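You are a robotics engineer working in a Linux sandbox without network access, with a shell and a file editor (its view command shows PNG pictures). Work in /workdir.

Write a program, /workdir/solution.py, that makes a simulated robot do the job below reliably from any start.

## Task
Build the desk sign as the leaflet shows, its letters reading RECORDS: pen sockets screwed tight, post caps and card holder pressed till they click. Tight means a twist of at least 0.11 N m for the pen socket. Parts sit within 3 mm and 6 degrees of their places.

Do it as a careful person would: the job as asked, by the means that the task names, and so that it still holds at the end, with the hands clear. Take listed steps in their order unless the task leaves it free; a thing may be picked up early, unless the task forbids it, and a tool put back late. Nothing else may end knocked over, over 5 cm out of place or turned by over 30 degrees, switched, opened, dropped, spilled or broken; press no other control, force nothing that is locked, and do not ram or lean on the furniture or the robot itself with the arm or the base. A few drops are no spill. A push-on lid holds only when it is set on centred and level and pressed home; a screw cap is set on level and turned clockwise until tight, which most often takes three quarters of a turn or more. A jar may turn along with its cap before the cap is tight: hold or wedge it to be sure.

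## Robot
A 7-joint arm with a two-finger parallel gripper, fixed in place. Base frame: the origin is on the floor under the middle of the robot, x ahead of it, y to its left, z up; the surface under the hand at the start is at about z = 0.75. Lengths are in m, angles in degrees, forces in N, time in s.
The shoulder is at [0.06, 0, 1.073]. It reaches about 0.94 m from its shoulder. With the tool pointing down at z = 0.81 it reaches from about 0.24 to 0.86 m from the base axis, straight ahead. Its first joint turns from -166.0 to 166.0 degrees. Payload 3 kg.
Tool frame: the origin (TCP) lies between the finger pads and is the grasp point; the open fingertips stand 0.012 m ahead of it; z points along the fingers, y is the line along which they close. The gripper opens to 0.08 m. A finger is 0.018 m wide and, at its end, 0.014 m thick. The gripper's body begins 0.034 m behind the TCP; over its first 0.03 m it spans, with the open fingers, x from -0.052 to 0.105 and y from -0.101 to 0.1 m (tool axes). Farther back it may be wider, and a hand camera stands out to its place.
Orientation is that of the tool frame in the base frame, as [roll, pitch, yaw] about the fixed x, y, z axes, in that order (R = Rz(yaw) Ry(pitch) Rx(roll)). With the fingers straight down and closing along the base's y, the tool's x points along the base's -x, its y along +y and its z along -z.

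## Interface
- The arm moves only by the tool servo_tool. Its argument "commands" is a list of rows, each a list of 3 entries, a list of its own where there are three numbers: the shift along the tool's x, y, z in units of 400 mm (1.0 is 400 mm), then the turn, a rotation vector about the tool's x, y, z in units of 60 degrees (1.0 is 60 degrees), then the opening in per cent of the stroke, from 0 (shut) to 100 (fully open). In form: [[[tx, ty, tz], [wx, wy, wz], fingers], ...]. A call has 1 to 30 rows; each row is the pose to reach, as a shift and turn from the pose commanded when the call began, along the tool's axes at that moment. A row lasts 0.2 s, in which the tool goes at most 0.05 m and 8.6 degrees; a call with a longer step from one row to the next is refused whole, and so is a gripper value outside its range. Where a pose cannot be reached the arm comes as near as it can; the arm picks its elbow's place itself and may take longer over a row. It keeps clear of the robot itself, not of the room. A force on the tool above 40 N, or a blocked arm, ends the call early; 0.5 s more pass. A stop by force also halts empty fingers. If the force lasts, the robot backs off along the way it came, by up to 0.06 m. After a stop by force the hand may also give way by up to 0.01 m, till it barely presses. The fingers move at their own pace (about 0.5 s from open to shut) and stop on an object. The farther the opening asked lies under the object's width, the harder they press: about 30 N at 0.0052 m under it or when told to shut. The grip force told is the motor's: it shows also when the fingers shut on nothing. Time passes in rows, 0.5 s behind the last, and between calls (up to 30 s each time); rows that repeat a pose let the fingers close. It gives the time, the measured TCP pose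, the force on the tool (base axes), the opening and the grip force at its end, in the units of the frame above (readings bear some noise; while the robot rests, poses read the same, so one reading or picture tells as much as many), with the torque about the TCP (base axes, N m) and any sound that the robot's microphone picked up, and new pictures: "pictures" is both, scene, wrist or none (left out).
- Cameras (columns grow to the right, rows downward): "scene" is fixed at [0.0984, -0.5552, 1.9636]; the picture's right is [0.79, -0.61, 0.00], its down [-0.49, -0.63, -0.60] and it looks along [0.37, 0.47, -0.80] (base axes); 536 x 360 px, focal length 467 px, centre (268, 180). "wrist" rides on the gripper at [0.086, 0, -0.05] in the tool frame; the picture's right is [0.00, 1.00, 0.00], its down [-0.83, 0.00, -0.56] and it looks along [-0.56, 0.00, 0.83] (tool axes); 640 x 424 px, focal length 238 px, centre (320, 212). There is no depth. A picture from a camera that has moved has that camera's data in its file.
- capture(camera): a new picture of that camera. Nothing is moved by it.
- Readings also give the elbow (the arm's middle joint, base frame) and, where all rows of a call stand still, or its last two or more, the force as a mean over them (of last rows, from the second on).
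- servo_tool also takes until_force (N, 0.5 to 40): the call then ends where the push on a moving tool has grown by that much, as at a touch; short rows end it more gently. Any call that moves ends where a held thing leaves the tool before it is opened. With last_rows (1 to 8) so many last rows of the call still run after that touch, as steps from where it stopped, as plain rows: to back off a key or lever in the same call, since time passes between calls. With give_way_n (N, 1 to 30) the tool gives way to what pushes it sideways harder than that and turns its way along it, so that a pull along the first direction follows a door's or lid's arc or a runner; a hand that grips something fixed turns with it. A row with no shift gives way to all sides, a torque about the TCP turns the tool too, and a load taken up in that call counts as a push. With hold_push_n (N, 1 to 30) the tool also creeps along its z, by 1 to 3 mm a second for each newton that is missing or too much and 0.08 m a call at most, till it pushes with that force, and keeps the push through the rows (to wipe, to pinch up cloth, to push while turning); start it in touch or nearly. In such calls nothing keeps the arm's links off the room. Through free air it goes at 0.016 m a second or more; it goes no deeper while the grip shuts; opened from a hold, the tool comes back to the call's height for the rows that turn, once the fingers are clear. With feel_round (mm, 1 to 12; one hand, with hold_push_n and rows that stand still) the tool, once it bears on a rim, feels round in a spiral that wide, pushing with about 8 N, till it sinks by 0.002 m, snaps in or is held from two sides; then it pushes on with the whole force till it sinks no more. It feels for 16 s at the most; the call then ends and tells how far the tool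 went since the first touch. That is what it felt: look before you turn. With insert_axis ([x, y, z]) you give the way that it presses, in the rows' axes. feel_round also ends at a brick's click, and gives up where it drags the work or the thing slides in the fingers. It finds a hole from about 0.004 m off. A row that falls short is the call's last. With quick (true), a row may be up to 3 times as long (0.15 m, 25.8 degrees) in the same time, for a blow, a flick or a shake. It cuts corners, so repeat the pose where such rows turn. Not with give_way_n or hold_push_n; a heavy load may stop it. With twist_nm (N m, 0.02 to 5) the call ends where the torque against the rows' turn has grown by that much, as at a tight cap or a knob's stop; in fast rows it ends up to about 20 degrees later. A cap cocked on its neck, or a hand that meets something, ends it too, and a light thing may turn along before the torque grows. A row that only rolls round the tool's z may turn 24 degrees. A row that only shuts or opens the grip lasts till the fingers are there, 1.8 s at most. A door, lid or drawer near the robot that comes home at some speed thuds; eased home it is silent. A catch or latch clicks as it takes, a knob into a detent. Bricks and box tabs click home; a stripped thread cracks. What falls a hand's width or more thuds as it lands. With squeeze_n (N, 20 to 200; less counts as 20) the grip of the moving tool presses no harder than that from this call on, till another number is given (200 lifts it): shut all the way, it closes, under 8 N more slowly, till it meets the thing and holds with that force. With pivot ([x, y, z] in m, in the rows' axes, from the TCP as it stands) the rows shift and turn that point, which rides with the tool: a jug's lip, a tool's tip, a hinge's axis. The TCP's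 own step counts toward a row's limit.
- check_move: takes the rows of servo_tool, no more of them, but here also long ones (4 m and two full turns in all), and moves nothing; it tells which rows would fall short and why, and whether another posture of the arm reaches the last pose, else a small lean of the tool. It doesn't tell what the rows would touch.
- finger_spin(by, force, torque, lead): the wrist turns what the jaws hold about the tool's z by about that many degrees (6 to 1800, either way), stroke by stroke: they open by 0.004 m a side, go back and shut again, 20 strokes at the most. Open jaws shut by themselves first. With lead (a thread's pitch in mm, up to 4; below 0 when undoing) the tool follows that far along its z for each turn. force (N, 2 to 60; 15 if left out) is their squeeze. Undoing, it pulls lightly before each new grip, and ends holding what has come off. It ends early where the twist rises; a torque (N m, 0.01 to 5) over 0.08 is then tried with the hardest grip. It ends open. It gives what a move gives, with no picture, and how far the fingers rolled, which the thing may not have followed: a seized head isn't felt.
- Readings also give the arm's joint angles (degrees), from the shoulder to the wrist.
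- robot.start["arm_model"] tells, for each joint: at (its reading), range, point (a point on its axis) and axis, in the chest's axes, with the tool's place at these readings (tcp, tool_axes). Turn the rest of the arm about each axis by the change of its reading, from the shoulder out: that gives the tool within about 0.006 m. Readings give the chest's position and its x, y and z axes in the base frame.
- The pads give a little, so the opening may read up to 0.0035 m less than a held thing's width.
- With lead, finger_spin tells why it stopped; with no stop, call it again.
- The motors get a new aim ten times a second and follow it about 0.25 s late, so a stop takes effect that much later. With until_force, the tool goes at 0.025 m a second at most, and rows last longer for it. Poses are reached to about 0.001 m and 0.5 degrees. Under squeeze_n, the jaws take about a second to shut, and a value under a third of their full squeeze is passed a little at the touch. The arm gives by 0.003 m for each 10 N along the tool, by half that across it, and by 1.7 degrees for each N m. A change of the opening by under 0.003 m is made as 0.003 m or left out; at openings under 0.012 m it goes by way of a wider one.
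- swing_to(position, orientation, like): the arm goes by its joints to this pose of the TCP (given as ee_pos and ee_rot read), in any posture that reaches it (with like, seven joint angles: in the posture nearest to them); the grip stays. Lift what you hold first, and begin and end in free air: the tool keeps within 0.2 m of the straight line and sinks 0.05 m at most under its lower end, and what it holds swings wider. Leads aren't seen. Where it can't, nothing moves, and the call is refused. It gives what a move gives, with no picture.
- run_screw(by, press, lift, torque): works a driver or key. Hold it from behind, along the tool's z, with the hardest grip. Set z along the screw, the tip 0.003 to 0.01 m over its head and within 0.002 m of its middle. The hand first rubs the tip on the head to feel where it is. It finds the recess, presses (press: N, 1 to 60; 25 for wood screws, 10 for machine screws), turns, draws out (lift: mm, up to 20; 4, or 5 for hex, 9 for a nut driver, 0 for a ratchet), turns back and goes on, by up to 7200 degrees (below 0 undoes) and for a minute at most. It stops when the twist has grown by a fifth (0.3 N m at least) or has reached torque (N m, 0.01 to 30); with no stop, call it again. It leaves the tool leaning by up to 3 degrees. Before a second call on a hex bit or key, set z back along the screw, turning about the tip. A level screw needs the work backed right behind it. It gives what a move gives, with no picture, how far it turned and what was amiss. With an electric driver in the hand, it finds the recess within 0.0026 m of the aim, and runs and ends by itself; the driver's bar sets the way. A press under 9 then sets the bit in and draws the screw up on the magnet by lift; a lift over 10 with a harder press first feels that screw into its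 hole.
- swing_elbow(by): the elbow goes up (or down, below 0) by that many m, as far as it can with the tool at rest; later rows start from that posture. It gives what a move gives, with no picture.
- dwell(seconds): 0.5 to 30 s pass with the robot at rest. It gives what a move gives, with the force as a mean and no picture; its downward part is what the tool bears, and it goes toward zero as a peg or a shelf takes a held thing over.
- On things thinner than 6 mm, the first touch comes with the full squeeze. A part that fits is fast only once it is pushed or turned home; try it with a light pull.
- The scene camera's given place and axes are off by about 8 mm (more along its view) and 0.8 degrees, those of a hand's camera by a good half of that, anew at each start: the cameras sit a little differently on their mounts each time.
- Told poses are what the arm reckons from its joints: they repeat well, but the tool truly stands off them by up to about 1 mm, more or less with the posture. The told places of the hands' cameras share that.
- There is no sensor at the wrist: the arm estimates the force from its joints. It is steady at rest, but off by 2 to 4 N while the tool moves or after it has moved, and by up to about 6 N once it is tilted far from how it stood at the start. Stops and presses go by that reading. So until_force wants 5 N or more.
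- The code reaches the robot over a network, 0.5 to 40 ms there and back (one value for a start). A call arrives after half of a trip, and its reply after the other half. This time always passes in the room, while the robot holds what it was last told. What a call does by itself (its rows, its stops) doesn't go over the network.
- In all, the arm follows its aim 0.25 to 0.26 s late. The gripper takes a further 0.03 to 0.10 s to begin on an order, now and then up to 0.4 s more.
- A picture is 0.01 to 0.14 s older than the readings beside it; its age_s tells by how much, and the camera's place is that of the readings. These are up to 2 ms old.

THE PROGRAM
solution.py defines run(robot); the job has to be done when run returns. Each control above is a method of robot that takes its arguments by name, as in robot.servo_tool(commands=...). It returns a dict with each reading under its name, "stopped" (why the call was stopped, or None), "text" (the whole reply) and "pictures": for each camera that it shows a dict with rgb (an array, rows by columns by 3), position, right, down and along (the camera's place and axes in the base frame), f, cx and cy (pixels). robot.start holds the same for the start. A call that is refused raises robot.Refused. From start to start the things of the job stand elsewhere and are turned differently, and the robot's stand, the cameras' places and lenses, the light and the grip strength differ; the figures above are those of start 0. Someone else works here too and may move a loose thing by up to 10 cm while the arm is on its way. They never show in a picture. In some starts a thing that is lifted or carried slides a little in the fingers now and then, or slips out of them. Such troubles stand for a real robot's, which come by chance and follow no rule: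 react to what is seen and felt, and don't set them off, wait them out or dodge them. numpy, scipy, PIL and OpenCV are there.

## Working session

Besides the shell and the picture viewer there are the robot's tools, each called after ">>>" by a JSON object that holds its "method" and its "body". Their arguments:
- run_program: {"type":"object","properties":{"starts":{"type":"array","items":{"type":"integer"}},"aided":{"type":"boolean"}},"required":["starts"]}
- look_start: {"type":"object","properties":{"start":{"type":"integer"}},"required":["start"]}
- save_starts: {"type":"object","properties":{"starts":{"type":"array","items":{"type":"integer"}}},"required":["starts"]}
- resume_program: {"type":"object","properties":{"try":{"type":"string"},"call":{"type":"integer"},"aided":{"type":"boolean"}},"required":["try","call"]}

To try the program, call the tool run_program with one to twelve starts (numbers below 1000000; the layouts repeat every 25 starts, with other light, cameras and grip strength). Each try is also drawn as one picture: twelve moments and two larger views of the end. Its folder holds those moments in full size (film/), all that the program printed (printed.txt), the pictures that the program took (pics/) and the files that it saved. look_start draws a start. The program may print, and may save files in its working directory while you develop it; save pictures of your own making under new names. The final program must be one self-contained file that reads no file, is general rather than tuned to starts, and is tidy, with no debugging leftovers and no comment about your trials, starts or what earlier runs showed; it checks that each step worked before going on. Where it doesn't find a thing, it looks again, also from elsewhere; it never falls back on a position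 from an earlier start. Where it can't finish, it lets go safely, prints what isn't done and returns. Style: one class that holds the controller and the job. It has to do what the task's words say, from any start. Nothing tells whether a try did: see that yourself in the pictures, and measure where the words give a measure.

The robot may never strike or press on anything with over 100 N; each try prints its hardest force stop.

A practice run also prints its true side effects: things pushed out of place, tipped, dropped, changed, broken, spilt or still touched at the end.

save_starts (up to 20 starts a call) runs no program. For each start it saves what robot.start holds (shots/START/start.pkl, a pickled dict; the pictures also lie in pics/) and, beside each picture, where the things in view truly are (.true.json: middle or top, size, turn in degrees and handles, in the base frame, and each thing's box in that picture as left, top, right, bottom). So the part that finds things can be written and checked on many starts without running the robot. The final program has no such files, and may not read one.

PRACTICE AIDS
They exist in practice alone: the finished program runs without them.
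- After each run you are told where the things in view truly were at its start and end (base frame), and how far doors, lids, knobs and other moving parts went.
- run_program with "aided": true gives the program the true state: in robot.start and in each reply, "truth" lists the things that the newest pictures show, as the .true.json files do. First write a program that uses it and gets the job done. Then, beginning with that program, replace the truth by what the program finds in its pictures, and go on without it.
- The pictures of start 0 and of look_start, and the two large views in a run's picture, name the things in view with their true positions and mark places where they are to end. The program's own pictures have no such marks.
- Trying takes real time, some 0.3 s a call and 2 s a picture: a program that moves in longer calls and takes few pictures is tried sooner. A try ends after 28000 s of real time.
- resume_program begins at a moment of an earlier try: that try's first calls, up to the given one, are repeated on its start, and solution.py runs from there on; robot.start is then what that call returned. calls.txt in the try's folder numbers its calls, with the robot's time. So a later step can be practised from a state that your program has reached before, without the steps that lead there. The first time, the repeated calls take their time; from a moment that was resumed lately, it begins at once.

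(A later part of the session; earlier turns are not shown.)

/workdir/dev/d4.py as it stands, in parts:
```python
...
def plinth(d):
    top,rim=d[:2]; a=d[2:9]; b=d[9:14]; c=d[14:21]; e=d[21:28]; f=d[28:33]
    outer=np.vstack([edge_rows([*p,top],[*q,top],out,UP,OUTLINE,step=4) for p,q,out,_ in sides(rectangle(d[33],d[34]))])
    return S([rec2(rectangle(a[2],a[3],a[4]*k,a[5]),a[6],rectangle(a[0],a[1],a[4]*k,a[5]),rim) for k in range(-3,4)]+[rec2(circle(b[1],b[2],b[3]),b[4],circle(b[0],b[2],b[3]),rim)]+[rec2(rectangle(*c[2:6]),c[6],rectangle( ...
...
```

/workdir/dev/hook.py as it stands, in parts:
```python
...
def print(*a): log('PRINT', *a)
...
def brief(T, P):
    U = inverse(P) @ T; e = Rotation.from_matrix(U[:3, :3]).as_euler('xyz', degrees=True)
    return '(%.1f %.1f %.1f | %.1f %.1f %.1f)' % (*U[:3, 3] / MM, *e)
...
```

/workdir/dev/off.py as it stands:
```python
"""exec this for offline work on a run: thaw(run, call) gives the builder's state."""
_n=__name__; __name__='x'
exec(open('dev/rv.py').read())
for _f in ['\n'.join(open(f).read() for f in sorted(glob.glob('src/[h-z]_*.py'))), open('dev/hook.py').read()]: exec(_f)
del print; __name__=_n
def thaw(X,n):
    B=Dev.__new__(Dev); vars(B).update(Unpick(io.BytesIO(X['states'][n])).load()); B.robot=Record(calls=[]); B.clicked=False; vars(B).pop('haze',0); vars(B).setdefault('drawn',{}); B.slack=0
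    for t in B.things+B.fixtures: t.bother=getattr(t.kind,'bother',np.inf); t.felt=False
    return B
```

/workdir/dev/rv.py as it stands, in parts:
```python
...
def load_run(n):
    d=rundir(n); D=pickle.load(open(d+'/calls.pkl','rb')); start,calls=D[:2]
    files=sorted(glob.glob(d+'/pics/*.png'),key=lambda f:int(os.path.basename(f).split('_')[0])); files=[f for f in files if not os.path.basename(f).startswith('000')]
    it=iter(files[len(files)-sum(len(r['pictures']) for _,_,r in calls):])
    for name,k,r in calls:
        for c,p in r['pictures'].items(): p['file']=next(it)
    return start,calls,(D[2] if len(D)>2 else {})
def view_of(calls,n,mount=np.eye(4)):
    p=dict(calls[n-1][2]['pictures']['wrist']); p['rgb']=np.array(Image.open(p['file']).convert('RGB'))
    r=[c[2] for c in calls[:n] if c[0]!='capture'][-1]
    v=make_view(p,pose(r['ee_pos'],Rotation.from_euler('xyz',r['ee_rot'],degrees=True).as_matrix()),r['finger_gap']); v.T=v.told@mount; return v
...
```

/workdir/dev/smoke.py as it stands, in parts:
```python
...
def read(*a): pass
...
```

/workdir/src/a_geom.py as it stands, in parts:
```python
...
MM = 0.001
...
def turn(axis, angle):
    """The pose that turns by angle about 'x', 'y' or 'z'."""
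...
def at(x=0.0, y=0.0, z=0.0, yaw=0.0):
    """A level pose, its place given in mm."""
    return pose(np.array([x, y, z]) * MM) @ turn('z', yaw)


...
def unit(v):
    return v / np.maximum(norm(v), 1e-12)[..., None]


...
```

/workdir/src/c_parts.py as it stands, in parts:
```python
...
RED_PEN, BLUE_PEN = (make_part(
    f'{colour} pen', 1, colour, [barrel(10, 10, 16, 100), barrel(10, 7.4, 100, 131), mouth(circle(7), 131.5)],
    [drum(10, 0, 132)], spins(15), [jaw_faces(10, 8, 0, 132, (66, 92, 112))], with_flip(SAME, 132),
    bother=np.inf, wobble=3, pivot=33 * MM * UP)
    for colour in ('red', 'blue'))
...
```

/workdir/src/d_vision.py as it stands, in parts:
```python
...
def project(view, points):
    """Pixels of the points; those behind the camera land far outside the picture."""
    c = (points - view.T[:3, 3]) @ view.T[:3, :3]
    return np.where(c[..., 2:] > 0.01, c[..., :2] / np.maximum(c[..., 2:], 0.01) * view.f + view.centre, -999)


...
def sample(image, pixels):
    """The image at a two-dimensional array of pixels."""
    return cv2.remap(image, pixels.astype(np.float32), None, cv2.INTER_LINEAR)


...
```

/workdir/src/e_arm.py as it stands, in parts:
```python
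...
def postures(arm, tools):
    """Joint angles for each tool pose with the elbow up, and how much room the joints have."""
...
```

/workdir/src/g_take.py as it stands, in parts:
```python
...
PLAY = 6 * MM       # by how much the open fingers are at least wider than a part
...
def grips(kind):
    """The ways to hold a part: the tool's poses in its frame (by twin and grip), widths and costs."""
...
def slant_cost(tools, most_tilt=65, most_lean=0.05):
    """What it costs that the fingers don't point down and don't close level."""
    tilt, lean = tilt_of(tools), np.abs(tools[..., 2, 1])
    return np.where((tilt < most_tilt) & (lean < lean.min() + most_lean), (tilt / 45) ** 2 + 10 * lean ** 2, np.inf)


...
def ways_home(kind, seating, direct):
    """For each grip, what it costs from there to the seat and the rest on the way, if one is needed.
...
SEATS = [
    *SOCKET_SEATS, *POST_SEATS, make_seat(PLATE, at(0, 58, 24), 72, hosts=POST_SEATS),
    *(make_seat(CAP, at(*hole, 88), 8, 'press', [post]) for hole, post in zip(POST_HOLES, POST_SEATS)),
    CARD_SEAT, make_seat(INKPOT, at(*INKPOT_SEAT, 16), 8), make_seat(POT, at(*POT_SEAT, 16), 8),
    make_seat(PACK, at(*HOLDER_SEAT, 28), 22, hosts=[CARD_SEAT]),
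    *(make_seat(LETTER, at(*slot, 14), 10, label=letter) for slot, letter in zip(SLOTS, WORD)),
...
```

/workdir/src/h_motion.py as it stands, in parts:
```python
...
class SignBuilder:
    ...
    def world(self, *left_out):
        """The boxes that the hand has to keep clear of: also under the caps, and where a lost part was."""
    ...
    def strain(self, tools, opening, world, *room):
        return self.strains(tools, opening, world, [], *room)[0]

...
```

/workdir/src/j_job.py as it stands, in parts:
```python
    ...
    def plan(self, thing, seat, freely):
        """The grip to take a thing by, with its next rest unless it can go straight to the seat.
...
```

```bash
cd /workdir; cat > dev/t30.py <<'EOF'
exec(open('dev/off.py').read())
start,calls,X=load_run('027_start69'); B=thaw(X,462); seat=SEATS[3]; t=B.last; P=B.site
print(brief(t.T,P), 'plinth', brief(B.plinth.T,P))
kind=t.kind; options=grips(kind)
seating = 6 * slant_cost(options.T, seat.most_tilt)
some, openings = np.isfinite(seating), np.broadcast_to(options.width + PLAY, seating.shape)
seating[some] += B.strain(B.plinth.T @ seat.T @ options.T[some], openings[some], B.world(t))
print('seating', np.sort(seating.ravel())[:10].round(1), np.isfinite(seating).sum())
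to_go, then, stops = ways_home(kind, seating.min(0), True)
for s in stops: print('stop up', s.side.T[2,:3].round(), 'cost %.1f'%s.cost, brief(s.side.T@s.grip,np.eye(4)))
g=B.plan(t,seat,True); print(g.cost,g.least,g.then.side.T[2,:3].round(), t.T[2,:3].round())
tools=t.T@options.T; costs=(slant_cost(tools,65,.4)+to_go).ravel(); tools=tools.reshape(-1,4,4)
o=np.argsort(costs)[:14]; st=B.strain(tools[o],np.tile(options.width+PLAY,1)[o],B.world(t))
for k,s in zip(o,st): print('%.1f %.1f'%(costs[k],s), brief(tools[k],P), then[k] and then[k].side.T[2,:3].round(), postures(B.arm,tools[k][None])[0].round(), postures(B.arm,tools[k][None])[1].round())
EOF
OMP_NUM_THREADS=1 python dev/t30.py
```

```text
(-342.0 -221.2 9.0 | -70.4 -90.0 -169.5) plinth (8.4 -18.1 -0.0 | 0.0 -0.0 3.8)
seating [0. 0. 0. 0. 0. 0. 0. 0. 0. 0.] 136
stop up [0. 0. 1.] cost 3.1 (0.0 0.0 61.0 | 180.0 0.0 180.0)
stop up [0. 1. 0.] cost 10.2 (0.0 -6.0 19.4 | -180.0 30.0 -90.0)
stop up [ 0. -1.  0.] cost 10.2 (-0.0 6.0 19.4 | 180.0 30.0 90.0)
stop up [-1.  0.  0.] cost 9.9 (6.0 0.0 19.4 | 180.0 30.0 0.0)
stop up [1. 0. 0.] cost 9.9 (-6.0 0.0 19.4 | 180.0 30.0 180.0)
stop up [ 0.  0. -1.] cost 16.3 (0.0 0.0 61.0 | -180.0 30.0 -180.0)
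11.070979481220832 4.603263087771439 [1. 0. 0.] [ 1.  0. -0.]
4.6 inf (-311.4 -273.9 9.0 | -180.0 60.0 -59.8) None [[ 47.  63.  -4. 154.  11. -96.  12.]] [-102.]
4.6 inf (-311.4 -273.9 9.0 | 180.0 -60.0 120.2) None [[  47.   63.   -4.  154.   11.  -96. -168.]] [-102.]
4.7 inf (-309.6 -276.9 11.0 | -180.0 60.0 -59.8) None [[ 48.  63.  -4. 155.  11. -97.  13.]] [-103.]
4.7 inf (-309.6 -276.9 11.0 | 180.0 -60.0 120.2) None [[  48.   63.   -4.  155.   11.  -97. -167.]] [-103.]
4.8 inf (-307.9 -279.9 13.0 | -180.0 60.0 -59.8) None [[ 48.  63.  -4. 156.  12. -97.  13.]] [-103.]
4.9 inf (-307.9 -279.9 13.0 | 180.0 -60.0 120.2) None [[  48.   63.   -4.  156.   12.  -97. -167.]] [-103.]
5.0 inf (-302.8 -288.6 9.0 | -180.0 60.0 -59.8) None [[ 48.  65.  -4. 156.  12. -99.  13.]] [-105.]
5.0 inf (-302.8 -288.6 9.0 | 180.0 -60.0 120.2) None [[  48.   65.   -4.  156.   12.  -99. -167.]] [-105.]
5.1 inf (-306.1 -282.9 15.0 | -180.0 60.0 -59.8) None [[ 48.  63.  -4. 156.  12. -97.  13.]] [-103.]
5.2 inf (-301.1 -291.6 11.0 | -180.0 60.0 -59.8) None [[ 48.  65.  -4. 157.  12. -99.  13.]] [-105.]
5.2 inf (-306.1 -282.9 15.0 | 180.0 -60.0 120.2) None [[  48.   63.   -4.  156.   12.  -97. -167.]] [-103.]
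5.2 inf (-301.1 -291.6 11.0 | 180.0 -60.0 120.2) None [[  48.   65.   -4.  157.   12.  -99. -167.]] [-105.]
5.3 inf (-311.4 -273.9 9.0 | 180.0 -45.0 120.2) [0. 0. 1.] [[  46.   50.   -5.  162.    7.  -75. -170.]] [-81.]
5.3 inf (-311.4 -273.9 9.0 | -180.0 45.0 -59.8) [0. 0. 1.] [[ 46.  50.  -5. 162.   7. -75.  10.]] [-81.]
```

```bash
cd /workdir; python dev/rv.py 027_start68 half=110 size=520 cols=2 dots=0 685 701 2>&1 | tail -3; grep -n "pen" runs/027_start68/log.txt | grep -v socket | sed -n 1,60p | cut -c1-170
```

```text
49:  TAKE #141 card pack None (260.8 3.3 18.0 | -0.0 -0.0 4.7) tool (260.8 3.3 48.0 | -180.0 0.0 -175.3) open 18 cost 3.1 aside cpu 49
94:  TAKE #220 post   (-419.5 64.3 8.0 | 0.0 0.0 -1.3) tool (-419.5 64.3 69.0 | -180.0 0.0 -1.3) open 24 cost 0.1 home cpu 56
109:  TAKE #239 post   (-364.4 64.2 8.0 | 0.0 0.0 -0.2) tool (-364.4 64.2 69.0 | -180.0 0.0 -0.2) open 24 cost 0.1 home cpu 57
126:  TAKE #260 name plate None (-324.6 116.0 8.0 | 0.0 0.0 -0.3) tool (-303.6 115.9 42.0 | -180.0 0.0 -0.3) open 11 cost 0.3 home cpu 58
145:  TAKE #283 post cap   (-208.7 121.3 14.0 | -0.0 0.0 151.2) tool (-208.7 121.3 29.0 | -180.0 0.0 -118.8) open 31 cost 1.0 home cpu 59
155:  TAKE #296 post cap   (-259.9 100.9 14.0 | 0.0 0.0 166.6) tool (-259.9 100.9 29.0 | -180.0 -0.0 -103.4) open 31 cost 1.0 home cpu 60
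176:  TAKE #329 post cap   (-311.2 165.7 -0.0 | -0.0 0.0 134.7) tool (-311.2 165.7 15.0 | -180.0 0.0 -135.3) open 31 cost 2.8 home cpu 66
190:  TAKE #360 card holder None (283.4 -192.6 14.0 | -0.0 0.0 91.4) tool (294.4 -192.3 38.0 | -180.0 0.0 -178.6) open 56 cost 1.4 home cpu 68
203:  TAKE #395 inkpot None (343.5 -114.7 14.0 | 0.0 0.0 -92.0) tool (343.5 -114.7 54.0 | 180.0 0.0 178.0) open 36 cost 1.6 home cpu 70
220:  TAKE #416 clip pot   (427.1 -183.9 14.0 | 0.0 -0.0 94.6) tool (427.1 -183.9 42.0 | -180.0 -0.0 169.6) open 42 cost 0.6 home cpu 71
235:  TAKE #438 card pack   (120.3 -179.9 0.0 | -0.0 -0.0 -0.1) tool (120.3 -179.9 42.0 | 180.0 15.0 -0.1) open 18 cost 0.9 home cpu 72
251:  TAKE #458 letter R (-355.3 -68.9 8.0 | 0.0 -0.0 -0.7) tool (-355.3 -68.9 45.0 | -180.0 0.0 -90.7) open 32 cost 0.4 home cpu 73
266:  TAKE #476 letter E (-325.3 -3.9 8.0 | 0.0 -0.0 -0.3) tool (-325.3 -3.9 45.0 | -180.0 -0.0 -0.3) open 22 cost 2.5 home cpu 74
281:  TAKE #495 letter C (-235.6 -68.6 8.0 | 0.0 -0.0 -0.7) tool (-235.6 -68.6 49.0 | -180.0 -0.0 -0.7) open 22 cost 1.0 home cpu 75
298:  TAKE #517 letter O (-414.9 -69.0 8.0 | 0.0 -0.0 -0.7) tool (-414.9 -69.0 53.0 | -180.0 -0.0 -0.7) open 22 cost 0.9 home cpu 75
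313:  TAKE #536 letter R (-417.0 158.0 8.0 | -90.0 -0.0 24.1) tool (-421.5 168.0 19.6 | -180.0 15.0 -65.9) open 32 cost 13.9 aside cpu 87
323:  TAKE #553 letter R (-416.1 -235.3 8.0 | -90.0 -0.0 -45.3) tool (-390.5 -210.0 18.4 | 180.0 30.0 44.7) open 32 cost 8.9 aside cpu 88
333:  TAKE #573 letter R (-400.0 -220.2 0.0 | 0.0 -0.0 -44.7) tool (-400.0 -220.2 37.0 | 180.0 0.0 135.3) open 22 cost 0.7 home cpu 89
350:  TAKE #596 letter D (-384.7 -4.0 8.0 | 0.0 -0.0 0.3) tool (-384.7 -4.0 38.0 | -180.0 -0.0 0.3) open 22 cost 2.4 home cpu 89
365:  TAKE #616 letter S (-231.7 -269.3 -0.0 | 0.0 0.0 -155.8) tool (-234.5 -270.6 41.6 | 180.0 -15.0 24.2) open 22 cost 2.5 home cpu 90
381:STEP #638 18 red pen  
382:  TAKE #638 red pen None (424.8 15.8 18.0 | 0.0 -1.5 4.6) tool (422.1 15.6 122.0 | 180.0 1.5 -175.4) open 16 cost 0.7 home cpu 92
383:   refit #640 red pen 0.74 (425.6 14.0 18.0 | -6.0 -0.6 4.7) [1.3 5.1 -0.3 | -6.0 0.4 -0.0] [0. 0.]
385:   refit #643 red pen 0.44 (426.6 13.6 18.0 | -5.9 -0.9 4.7) [0.7 -0.5 0.0 | 0.1 -0.2 0.0] [0. 0.]
418:PRINT the red pen does not go in
423:   refit #685 red pen 0.89 (-453.4 -251.5 4.9 | -0.2 87.4 30.2) [3.4 1.5 2.9 | 1.3 -2.2 0.6] [0. 0.]
424:STEP #685 18 red pen  
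425:  TAKE #685 red pen None (-453.4 -251.5 4.9 | -0.0 87.4 30.4) tool (-367.1 -200.8 17.9 | -180.0 -42.4 -149.5) open 16 cost 9.0 home cpu 94
426:   refit #687 red pen 0.75 (-453.0 -251.4 4.9 | -0.2 84.9 30.5) [-0.0 0.3 2.9 | 1.3 -2.2 0.3] [0. 0.]
428:   refit #690 red pen 0.80 (-459.3 -254.4 4.9 | 0.2 83.7 30.5) [-6.1 -3.6 1.4 | 0.7 -1.0 -0.5] [0. 0.]
429:  FORGET #692 red pen (-459.3 -254.4 4.9 | 0.2 83.7 30.5)
430:PRINT the fingers did not close on the red pen
431:STEP #694 18 red pen  
435:  FOUND #701 red pen 0.93 (-485.3 -207.0 4.9 | 90.0 0.0 120.7)
436:  SEEK #701 red pen 1 -> 0
437:  TAKE #701 red pen None (-485.3 -207.0 4.9 | 90.0 0.0 120.7) tool (-403.5 -158.5 16.5 | -180.0 -15.0 -149.3) open 16 cost 19.2 home cpu 116
438:   refit #704 red pen 0.72 (-485.5 -206.9 4.9 | 85.0 -0.0 120.5) [-0.3 -0.2 5.8 | 2.6 -4.3 -0.2] [0. 0.]
440:   refit #707 red pen 0.74 (-490.1 -208.9 4.9 | 86.0 -0.0 120.1) [-4.3 -2.4 -1.2 | -0.5 0.9 -0.4] [0. 0.]
441:  FORGET #709 red pen (-490.1 -208.9 4.9 | 86.0 -0.0 120.1)
442:PRINT the fingers did not close on the red pen
443:STEP #711 18 red pen  
447:  FOUND #718 red pen 0.84 (-484.9 -206.7 7.5 | 91.8 -0.0 120.9)
448:  SEEK #718 red pen 1 -> 0
449:  TAKE #718 red pen None (-484.9 -206.7 7.5 | 91.8 0.0 120.9) tool (-425.2 -171.1 16.9 | 180.0 16.8 30.9) open 16 cost 19.4 home cpu 139
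450:   refit #721 red pen 0.74 (-482.9 -203.8 7.5 | 88.1 -0.0 119.7) [2.6 1.7 4.3 | 1.9 -3.2 -1.1] [0. 0.]
452:   refit #724 red pen 0.69 (-482.4 -203.5 7.5 | 87.9 -0.0 119.8) [0.5 0.4 0.3 | 0.1 -0.2 0.1] [0. 0.]
453:  FORGET #725 red pen (-482.4 -203.5 7.5 | 87.9 -0.0 119.8)
454:PRINT the fingers did not close on the red pen
455:STEP #727 18 red pen  
459:  FOUND #734 red pen 0.70 (-500.7 -201.4 4.9 | 90.0 0.0 120.7)
460:  SEEK #734 red pen 1 -> 0
461:  TAKE #734 red pen None (-500.7 -201.4 4.9 | 90.0 0.0 120.7) tool (-418.9 -152.8 16.5 | -180.0 -15.0 -149.3) open 16 cost 19.2 home cpu 158
462:   refit #736 red pen 0.54 (-503.1 -204.1 4.9 | 91.8 -0.0 121.4) [-2.8 -2.0 -2.1 | -0.9 1.6 0.7] [0. 0.]
464:   refit #739 red pen 0.71 (-498.5 -199.7 4.9 | 83.7 -0.0 120.3) [4.9 3.1 9.3 | 4.1 -7.0 -1.1] [0. 0.]
465:  FORGET #741 red pen (-498.5 -199.7 4.9 | 83.7 -0.0 120.3)
466:PRINT the fingers did not close on the red pen
467:STEP #743 18 red pen  
471:  FOUND #750 red pen 0.86 (-481.8 -190.1 7.1 | 91.2 -0.0 120.5)
472:  SEEK #750 red pen 1 -> 0
473:  TAKE #750 red pen None (-481.8 -190.1 7.1 | 91.2 0.0 120.5) tool (-419.6 -153.5 16.0 | -180.0 -31.2 -149.5) open 16 cost 15.6 home cpu 177
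```

View /workdir/v/a.png

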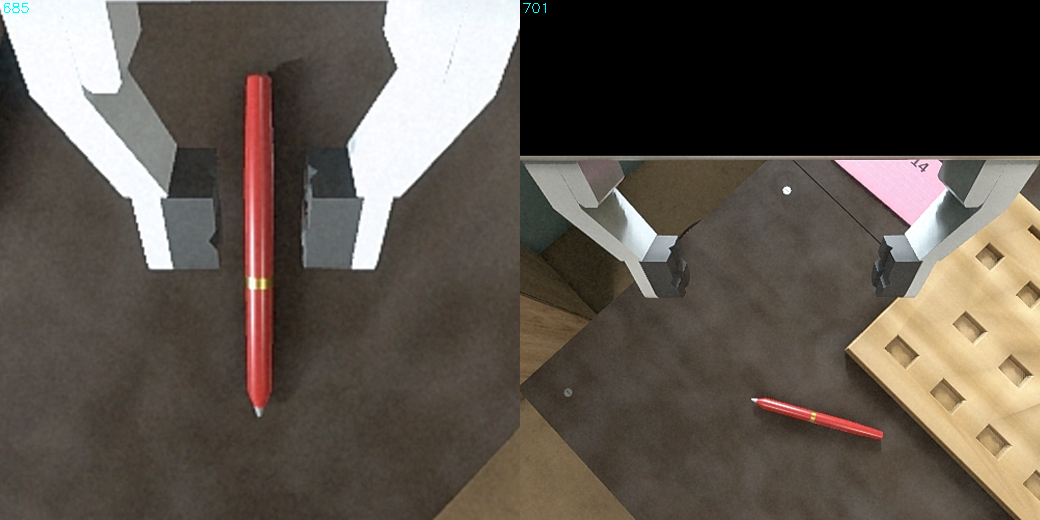

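```bash
cd /workdir; sed -n 1,94p src/d_vision.py; grep -n "def barrel" -A14 src/b_shapes.py; grep -n "def mouth" -A6 src/b_shapes.py;  grep -n "def edge_rows" -A14 src/b_shapes.py; cat > dev/t31.py <<'EOF'
exec(open('dev/off.py').read())
start,calls,X=load_run('027_start68'); rows=[]
for n,m in ((701,701),(718,718),(734,734),(750,750)):
    B=thaw(X,min(k for k in X['states'] if k>m)); t=[t for t in B.lost+B.things if t.kind is RED_PEN]
    B=thaw(X,max(k for k in X['states'] if k<=m)); 
    for c in range(n-6,n+1):
        if calls[c-1][0]!='capture': continue
        v=view_of(calls,c,B.mount); v.gains=B.gains
        e={701:(-485.3,-207.0,4.9,120.7),718:(-484.9,-206.7,4.9,120.9),734:(-500.7,-201.4,4.9,120.7),750:(-481.8,-190.1,4.9,120.5)}[n]
        T=B.site@at(*e)@turn('x',90)
        side=unit(np.cross(T[:3,2],v.T[:3,3]-T[:3,3])); z,u=np.meshgrid(np.arange(-20,150,.2),np.arange(-9,9,.2))
        P=T[:3,3]+z[...,None]*MM*T[:3,2]+u[...,None]*MM*side
        im=sample(v.rgb,project(v,P)).astype(np.uint8).copy()
        for k in range(0,141,10): cv2.line(im,(5*(k+20),0),(5*(k+20),8),(255,255,0))
        rows.append(im)
cv2.imwrite('v/a.png',np.vstack(rows[:10])[...,::-1])
EOF
OMP_NUM_THREADS=1 python dev/t31.py
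```

```text
# ---------------------------------------------------------------- pictures

# How far a fit may go from where it starts: shifts (mm) and turns (degrees), by x, y and z.
FREE, FLAT = (5, 5, 5, 10, 10, 10), (5, 5, 0.01, 0.01, 0.01, 10)


def make_view(picture, tool=None, gap=0.0):
    """A picture, as brightness and two hues, with its camera's told pose; the hand's goes by the tool's."""
    axes = np.array([picture['right'], picture['down'], picture['along']]).T
    told = pose(picture['position'], Rotation.from_matrix(axes).as_matrix()) if tool is None else tool @ CAMERA
    rgb = cv2.GaussianBlur(picture['rgb'].astype(np.float32), (0, 0), 0.7)
    hues = -np.diff(np.log(rgb + 20), axis=2)
    fingers = NO_BOXES if tool is None else moved_boxes(tool, finger_boxes(gap))
    return Record(rgb=picture['rgb'], image=np.dstack([1.7 * rgb.mean(2), 90 * hues]), told=told, T=told, tool=tool,
                  f=picture['f'], centre=np.array([picture['cx'], picture['cy']]) - 0.5, fingers=fingers,
                  gains=np.ones(3), maps={})


def project(view, points):
    """Pixels of the points; those behind the camera land far outside the picture."""
    c = (points - view.T[:3, 3]) @ view.T[:3, :3]
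    return np.where(c[..., 2:] > 0.01, c[..., :2] / np.maximum(c[..., 2:], 0.01) * view.f + view.centre, -999)


def in_frame(view, pixels, border=3):
    h, w = view.image.shape[:2]
    return ((pixels > border) & (pixels < np.array([w, h]) - 1 - border)).all(-1)


def sample(image, pixels):
    """The image at a two-dimensional array of pixels."""
    return cv2.remap(image, pixels.astype(np.float32), None, cv2.INTER_LINEAR)


def in_sight(view, points, blockers):
    eye = view.T[:3, 3]
    return (in_frame(view, project(view, points)) & ~hidden(eye, points, view.fingers, 0.5 * MM)
            & ~hidden(eye, points, blockers, -0.5 * MM))


def edges_in_view(shape, T, view, blockers, most=None):
    """The shape's edge points that show, with their pixels and normals in the picture.

    Bright is the side of the normal on which an edge is brighter, where that is known, and
    inward the side on which the shape lies, where the edge is part of its outline.
    """
    rows = shape.edges
    sight = place(inverse(T), view.T[:3, 3]) - rows[:, :3]
    facing = ((rows[:, 6:9] * sight).sum(1) > 0).astype(int) + ((rows[:, 9:12] * sight).sum(1) > 0)
    keep = np.flatnonzero((facing >= rows[:, 12]) & (facing <= rows[:, 13]))
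    if most and len(keep) > most:
        keep = keep[np.linspace(0, len(keep) - 1, most).astype(int)]
    X, whole = place(T, rows[keep, :3]), len(keep)
    shows = in_sight(view, X, blockers)
    if shape.hides_itself:
        shows &= ~hidden(view.T[:3, 3], X, moved_boxes(T, shape.boxes), -0.7 * MM)
    rows, facing, X = rows[keep[shows]], facing[keep[shows]], X[shows]
    steps = np.array([0 * X, rows[:, 3:6], rows[:, 14:17], -rows[:, 6:9] - rows[:, 9:12]])
    pixels, along, bright, inward = project(view, X + MM * steps @ T[:3, :3].T)
    normal = unit(along - pixels)[:, ::-1] * [-1, 1]
    bright, inward = (np.sign(((side - pixels) * normal).sum(1)) for side in (bright, inward))
    return Record(X=X, pixels=pixels, normal=normal, bright=bright, inward=inward * (facing == 1),
                  share=len(X) / max(whole, 1))


def seek_edges(view, edges, reach):
    """For each point, how far along its normal the picture has an edge, and how clear it is."""
    steps = np.arange(-reach - 2, reach + 3)
    line = edges.pixels[:, None] + steps[:, None] * edges.normal[:, None]
    aside = edges.normal[:, None, ::-1] * [1, -1]
    before, on, after = (sample(view.image, line + k * aside) for k in (-1, 0, 1))
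    profile = (before + on + after) / 3
    across, along = (profile[:, 2:] - profile[:, :-2]) / 2, (after - before)[:, 2:-2] / 2
    strength = norm(across) * (across[..., 0] * edges.bright[:, None] >= 0)
    left, mid, right = strength[:, :-2], strength[:, 1:-1], strength[:, 2:]
    square = np.maximum(mid ** 2 - 3 * norm(along) ** 2, 0)
    clear = square / (square + 4.0 ** 2) * (mid >= left) * (mid > right)
    best = (clear * mid ** 0.25 * np.exp(-0.5 * (steps[2:-2] / reach) ** 2)).argmax(1)
    left, mid, right, clear = (a[np.arange(len(best)), best] for a in (left, mid, right, clear))
    offset = best - reach + np.clip(0.5 * (right - left) / np.maximum(2 * mid - left - right, 1e-6), -1, 1)
    return offset, clear


def edge_equations(shape, T, view, blockers, reach):
    """Misfits (pixels) of the shape's edges, how each grows as its point moves, and weights."""
    edges = edges_in_view(shape, T, view, blockers, 400)
    if not len(edges.X):
        return edges.X, edges.X, np.zeros(0), np.zeros(0)
    offset, clear = seek_edges(view, edges, reach)
    c = place(inverse(view.T), edges.X)
    rate = view.f / c[:, 2:] * np.c_[edges.normal, -(edges.normal * c[:, :2]).sum(1) / c[:, 2]]
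    return edges.X, rate @ view.T[:3, :3].T, offset, clear / (1 + (offset / (0.35 * reach)) ** 2)

45:def barrel(lower, upper, low, high):
46-    """The outline of a round stretch that goes from the lower diameter to the upper."""
47-    return np.vstack([edge_rows([*a * lower, low], [*a * upper, high], out, before, OUTLINE, step=3)
48-                      for a, _, out, before in sides(circle(1))])
49-
50-
51-def mouth(outline, z, facing=UP):
52-    """The rim of a hole."""
53-    return np.vstack([edge_rows([*a, z], [*b, z], facing, facing, HOLLOW)
54-                      for a, b, _, _ in sides(outline)])
55-
56-
57-def recess(outline, floor, rim):
58-    """The border of a recess's pale floor, as it shows from steeply enough above."""
59-    rows = []
51:def mouth(outline, z, facing=UP):
52-    """The rim of a hole."""
53-    return np.vstack([edge_rows([*a, z], [*b, z], facing, facing, HOLLOW)
54-                      for a, b, _, _ in sides(outline)])
55-
56-
57-def recess(outline, floor, rim):
10:def edge_rows(a, b, first, second, rule, bright=(0, 0, 0), step=2.0):
11-    a, b = np.array(a, float), np.array(b, float)
12-    length = norm(b - a)
13-    step = step if length < 4.5 else min(step, length / 10)
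14-    count = max(1, int((length - 1.0) / step))
15-    share = 0.5 + (np.arange(count) - (count - 1) / 2) * step / length
16-    rest = np.r_[(b - a) / length, first, second, rule, bright]
17-    return np.c_[(a + share[:, None] * (b - a)) * MM, np.tile(rest, (count, 1))]
18-
19-
20-def sides(outline):
21-    """For an anticlockwise outline: each side's ends, its normal and that of the side before."""
22-    outline = np.array(outline, float)
23-    run = unit(np.roll(outline, -1, 0) - outline)
24-    out = np.c_[run[:, 1], -run[:, 0], np.zeros(len(run))]
```

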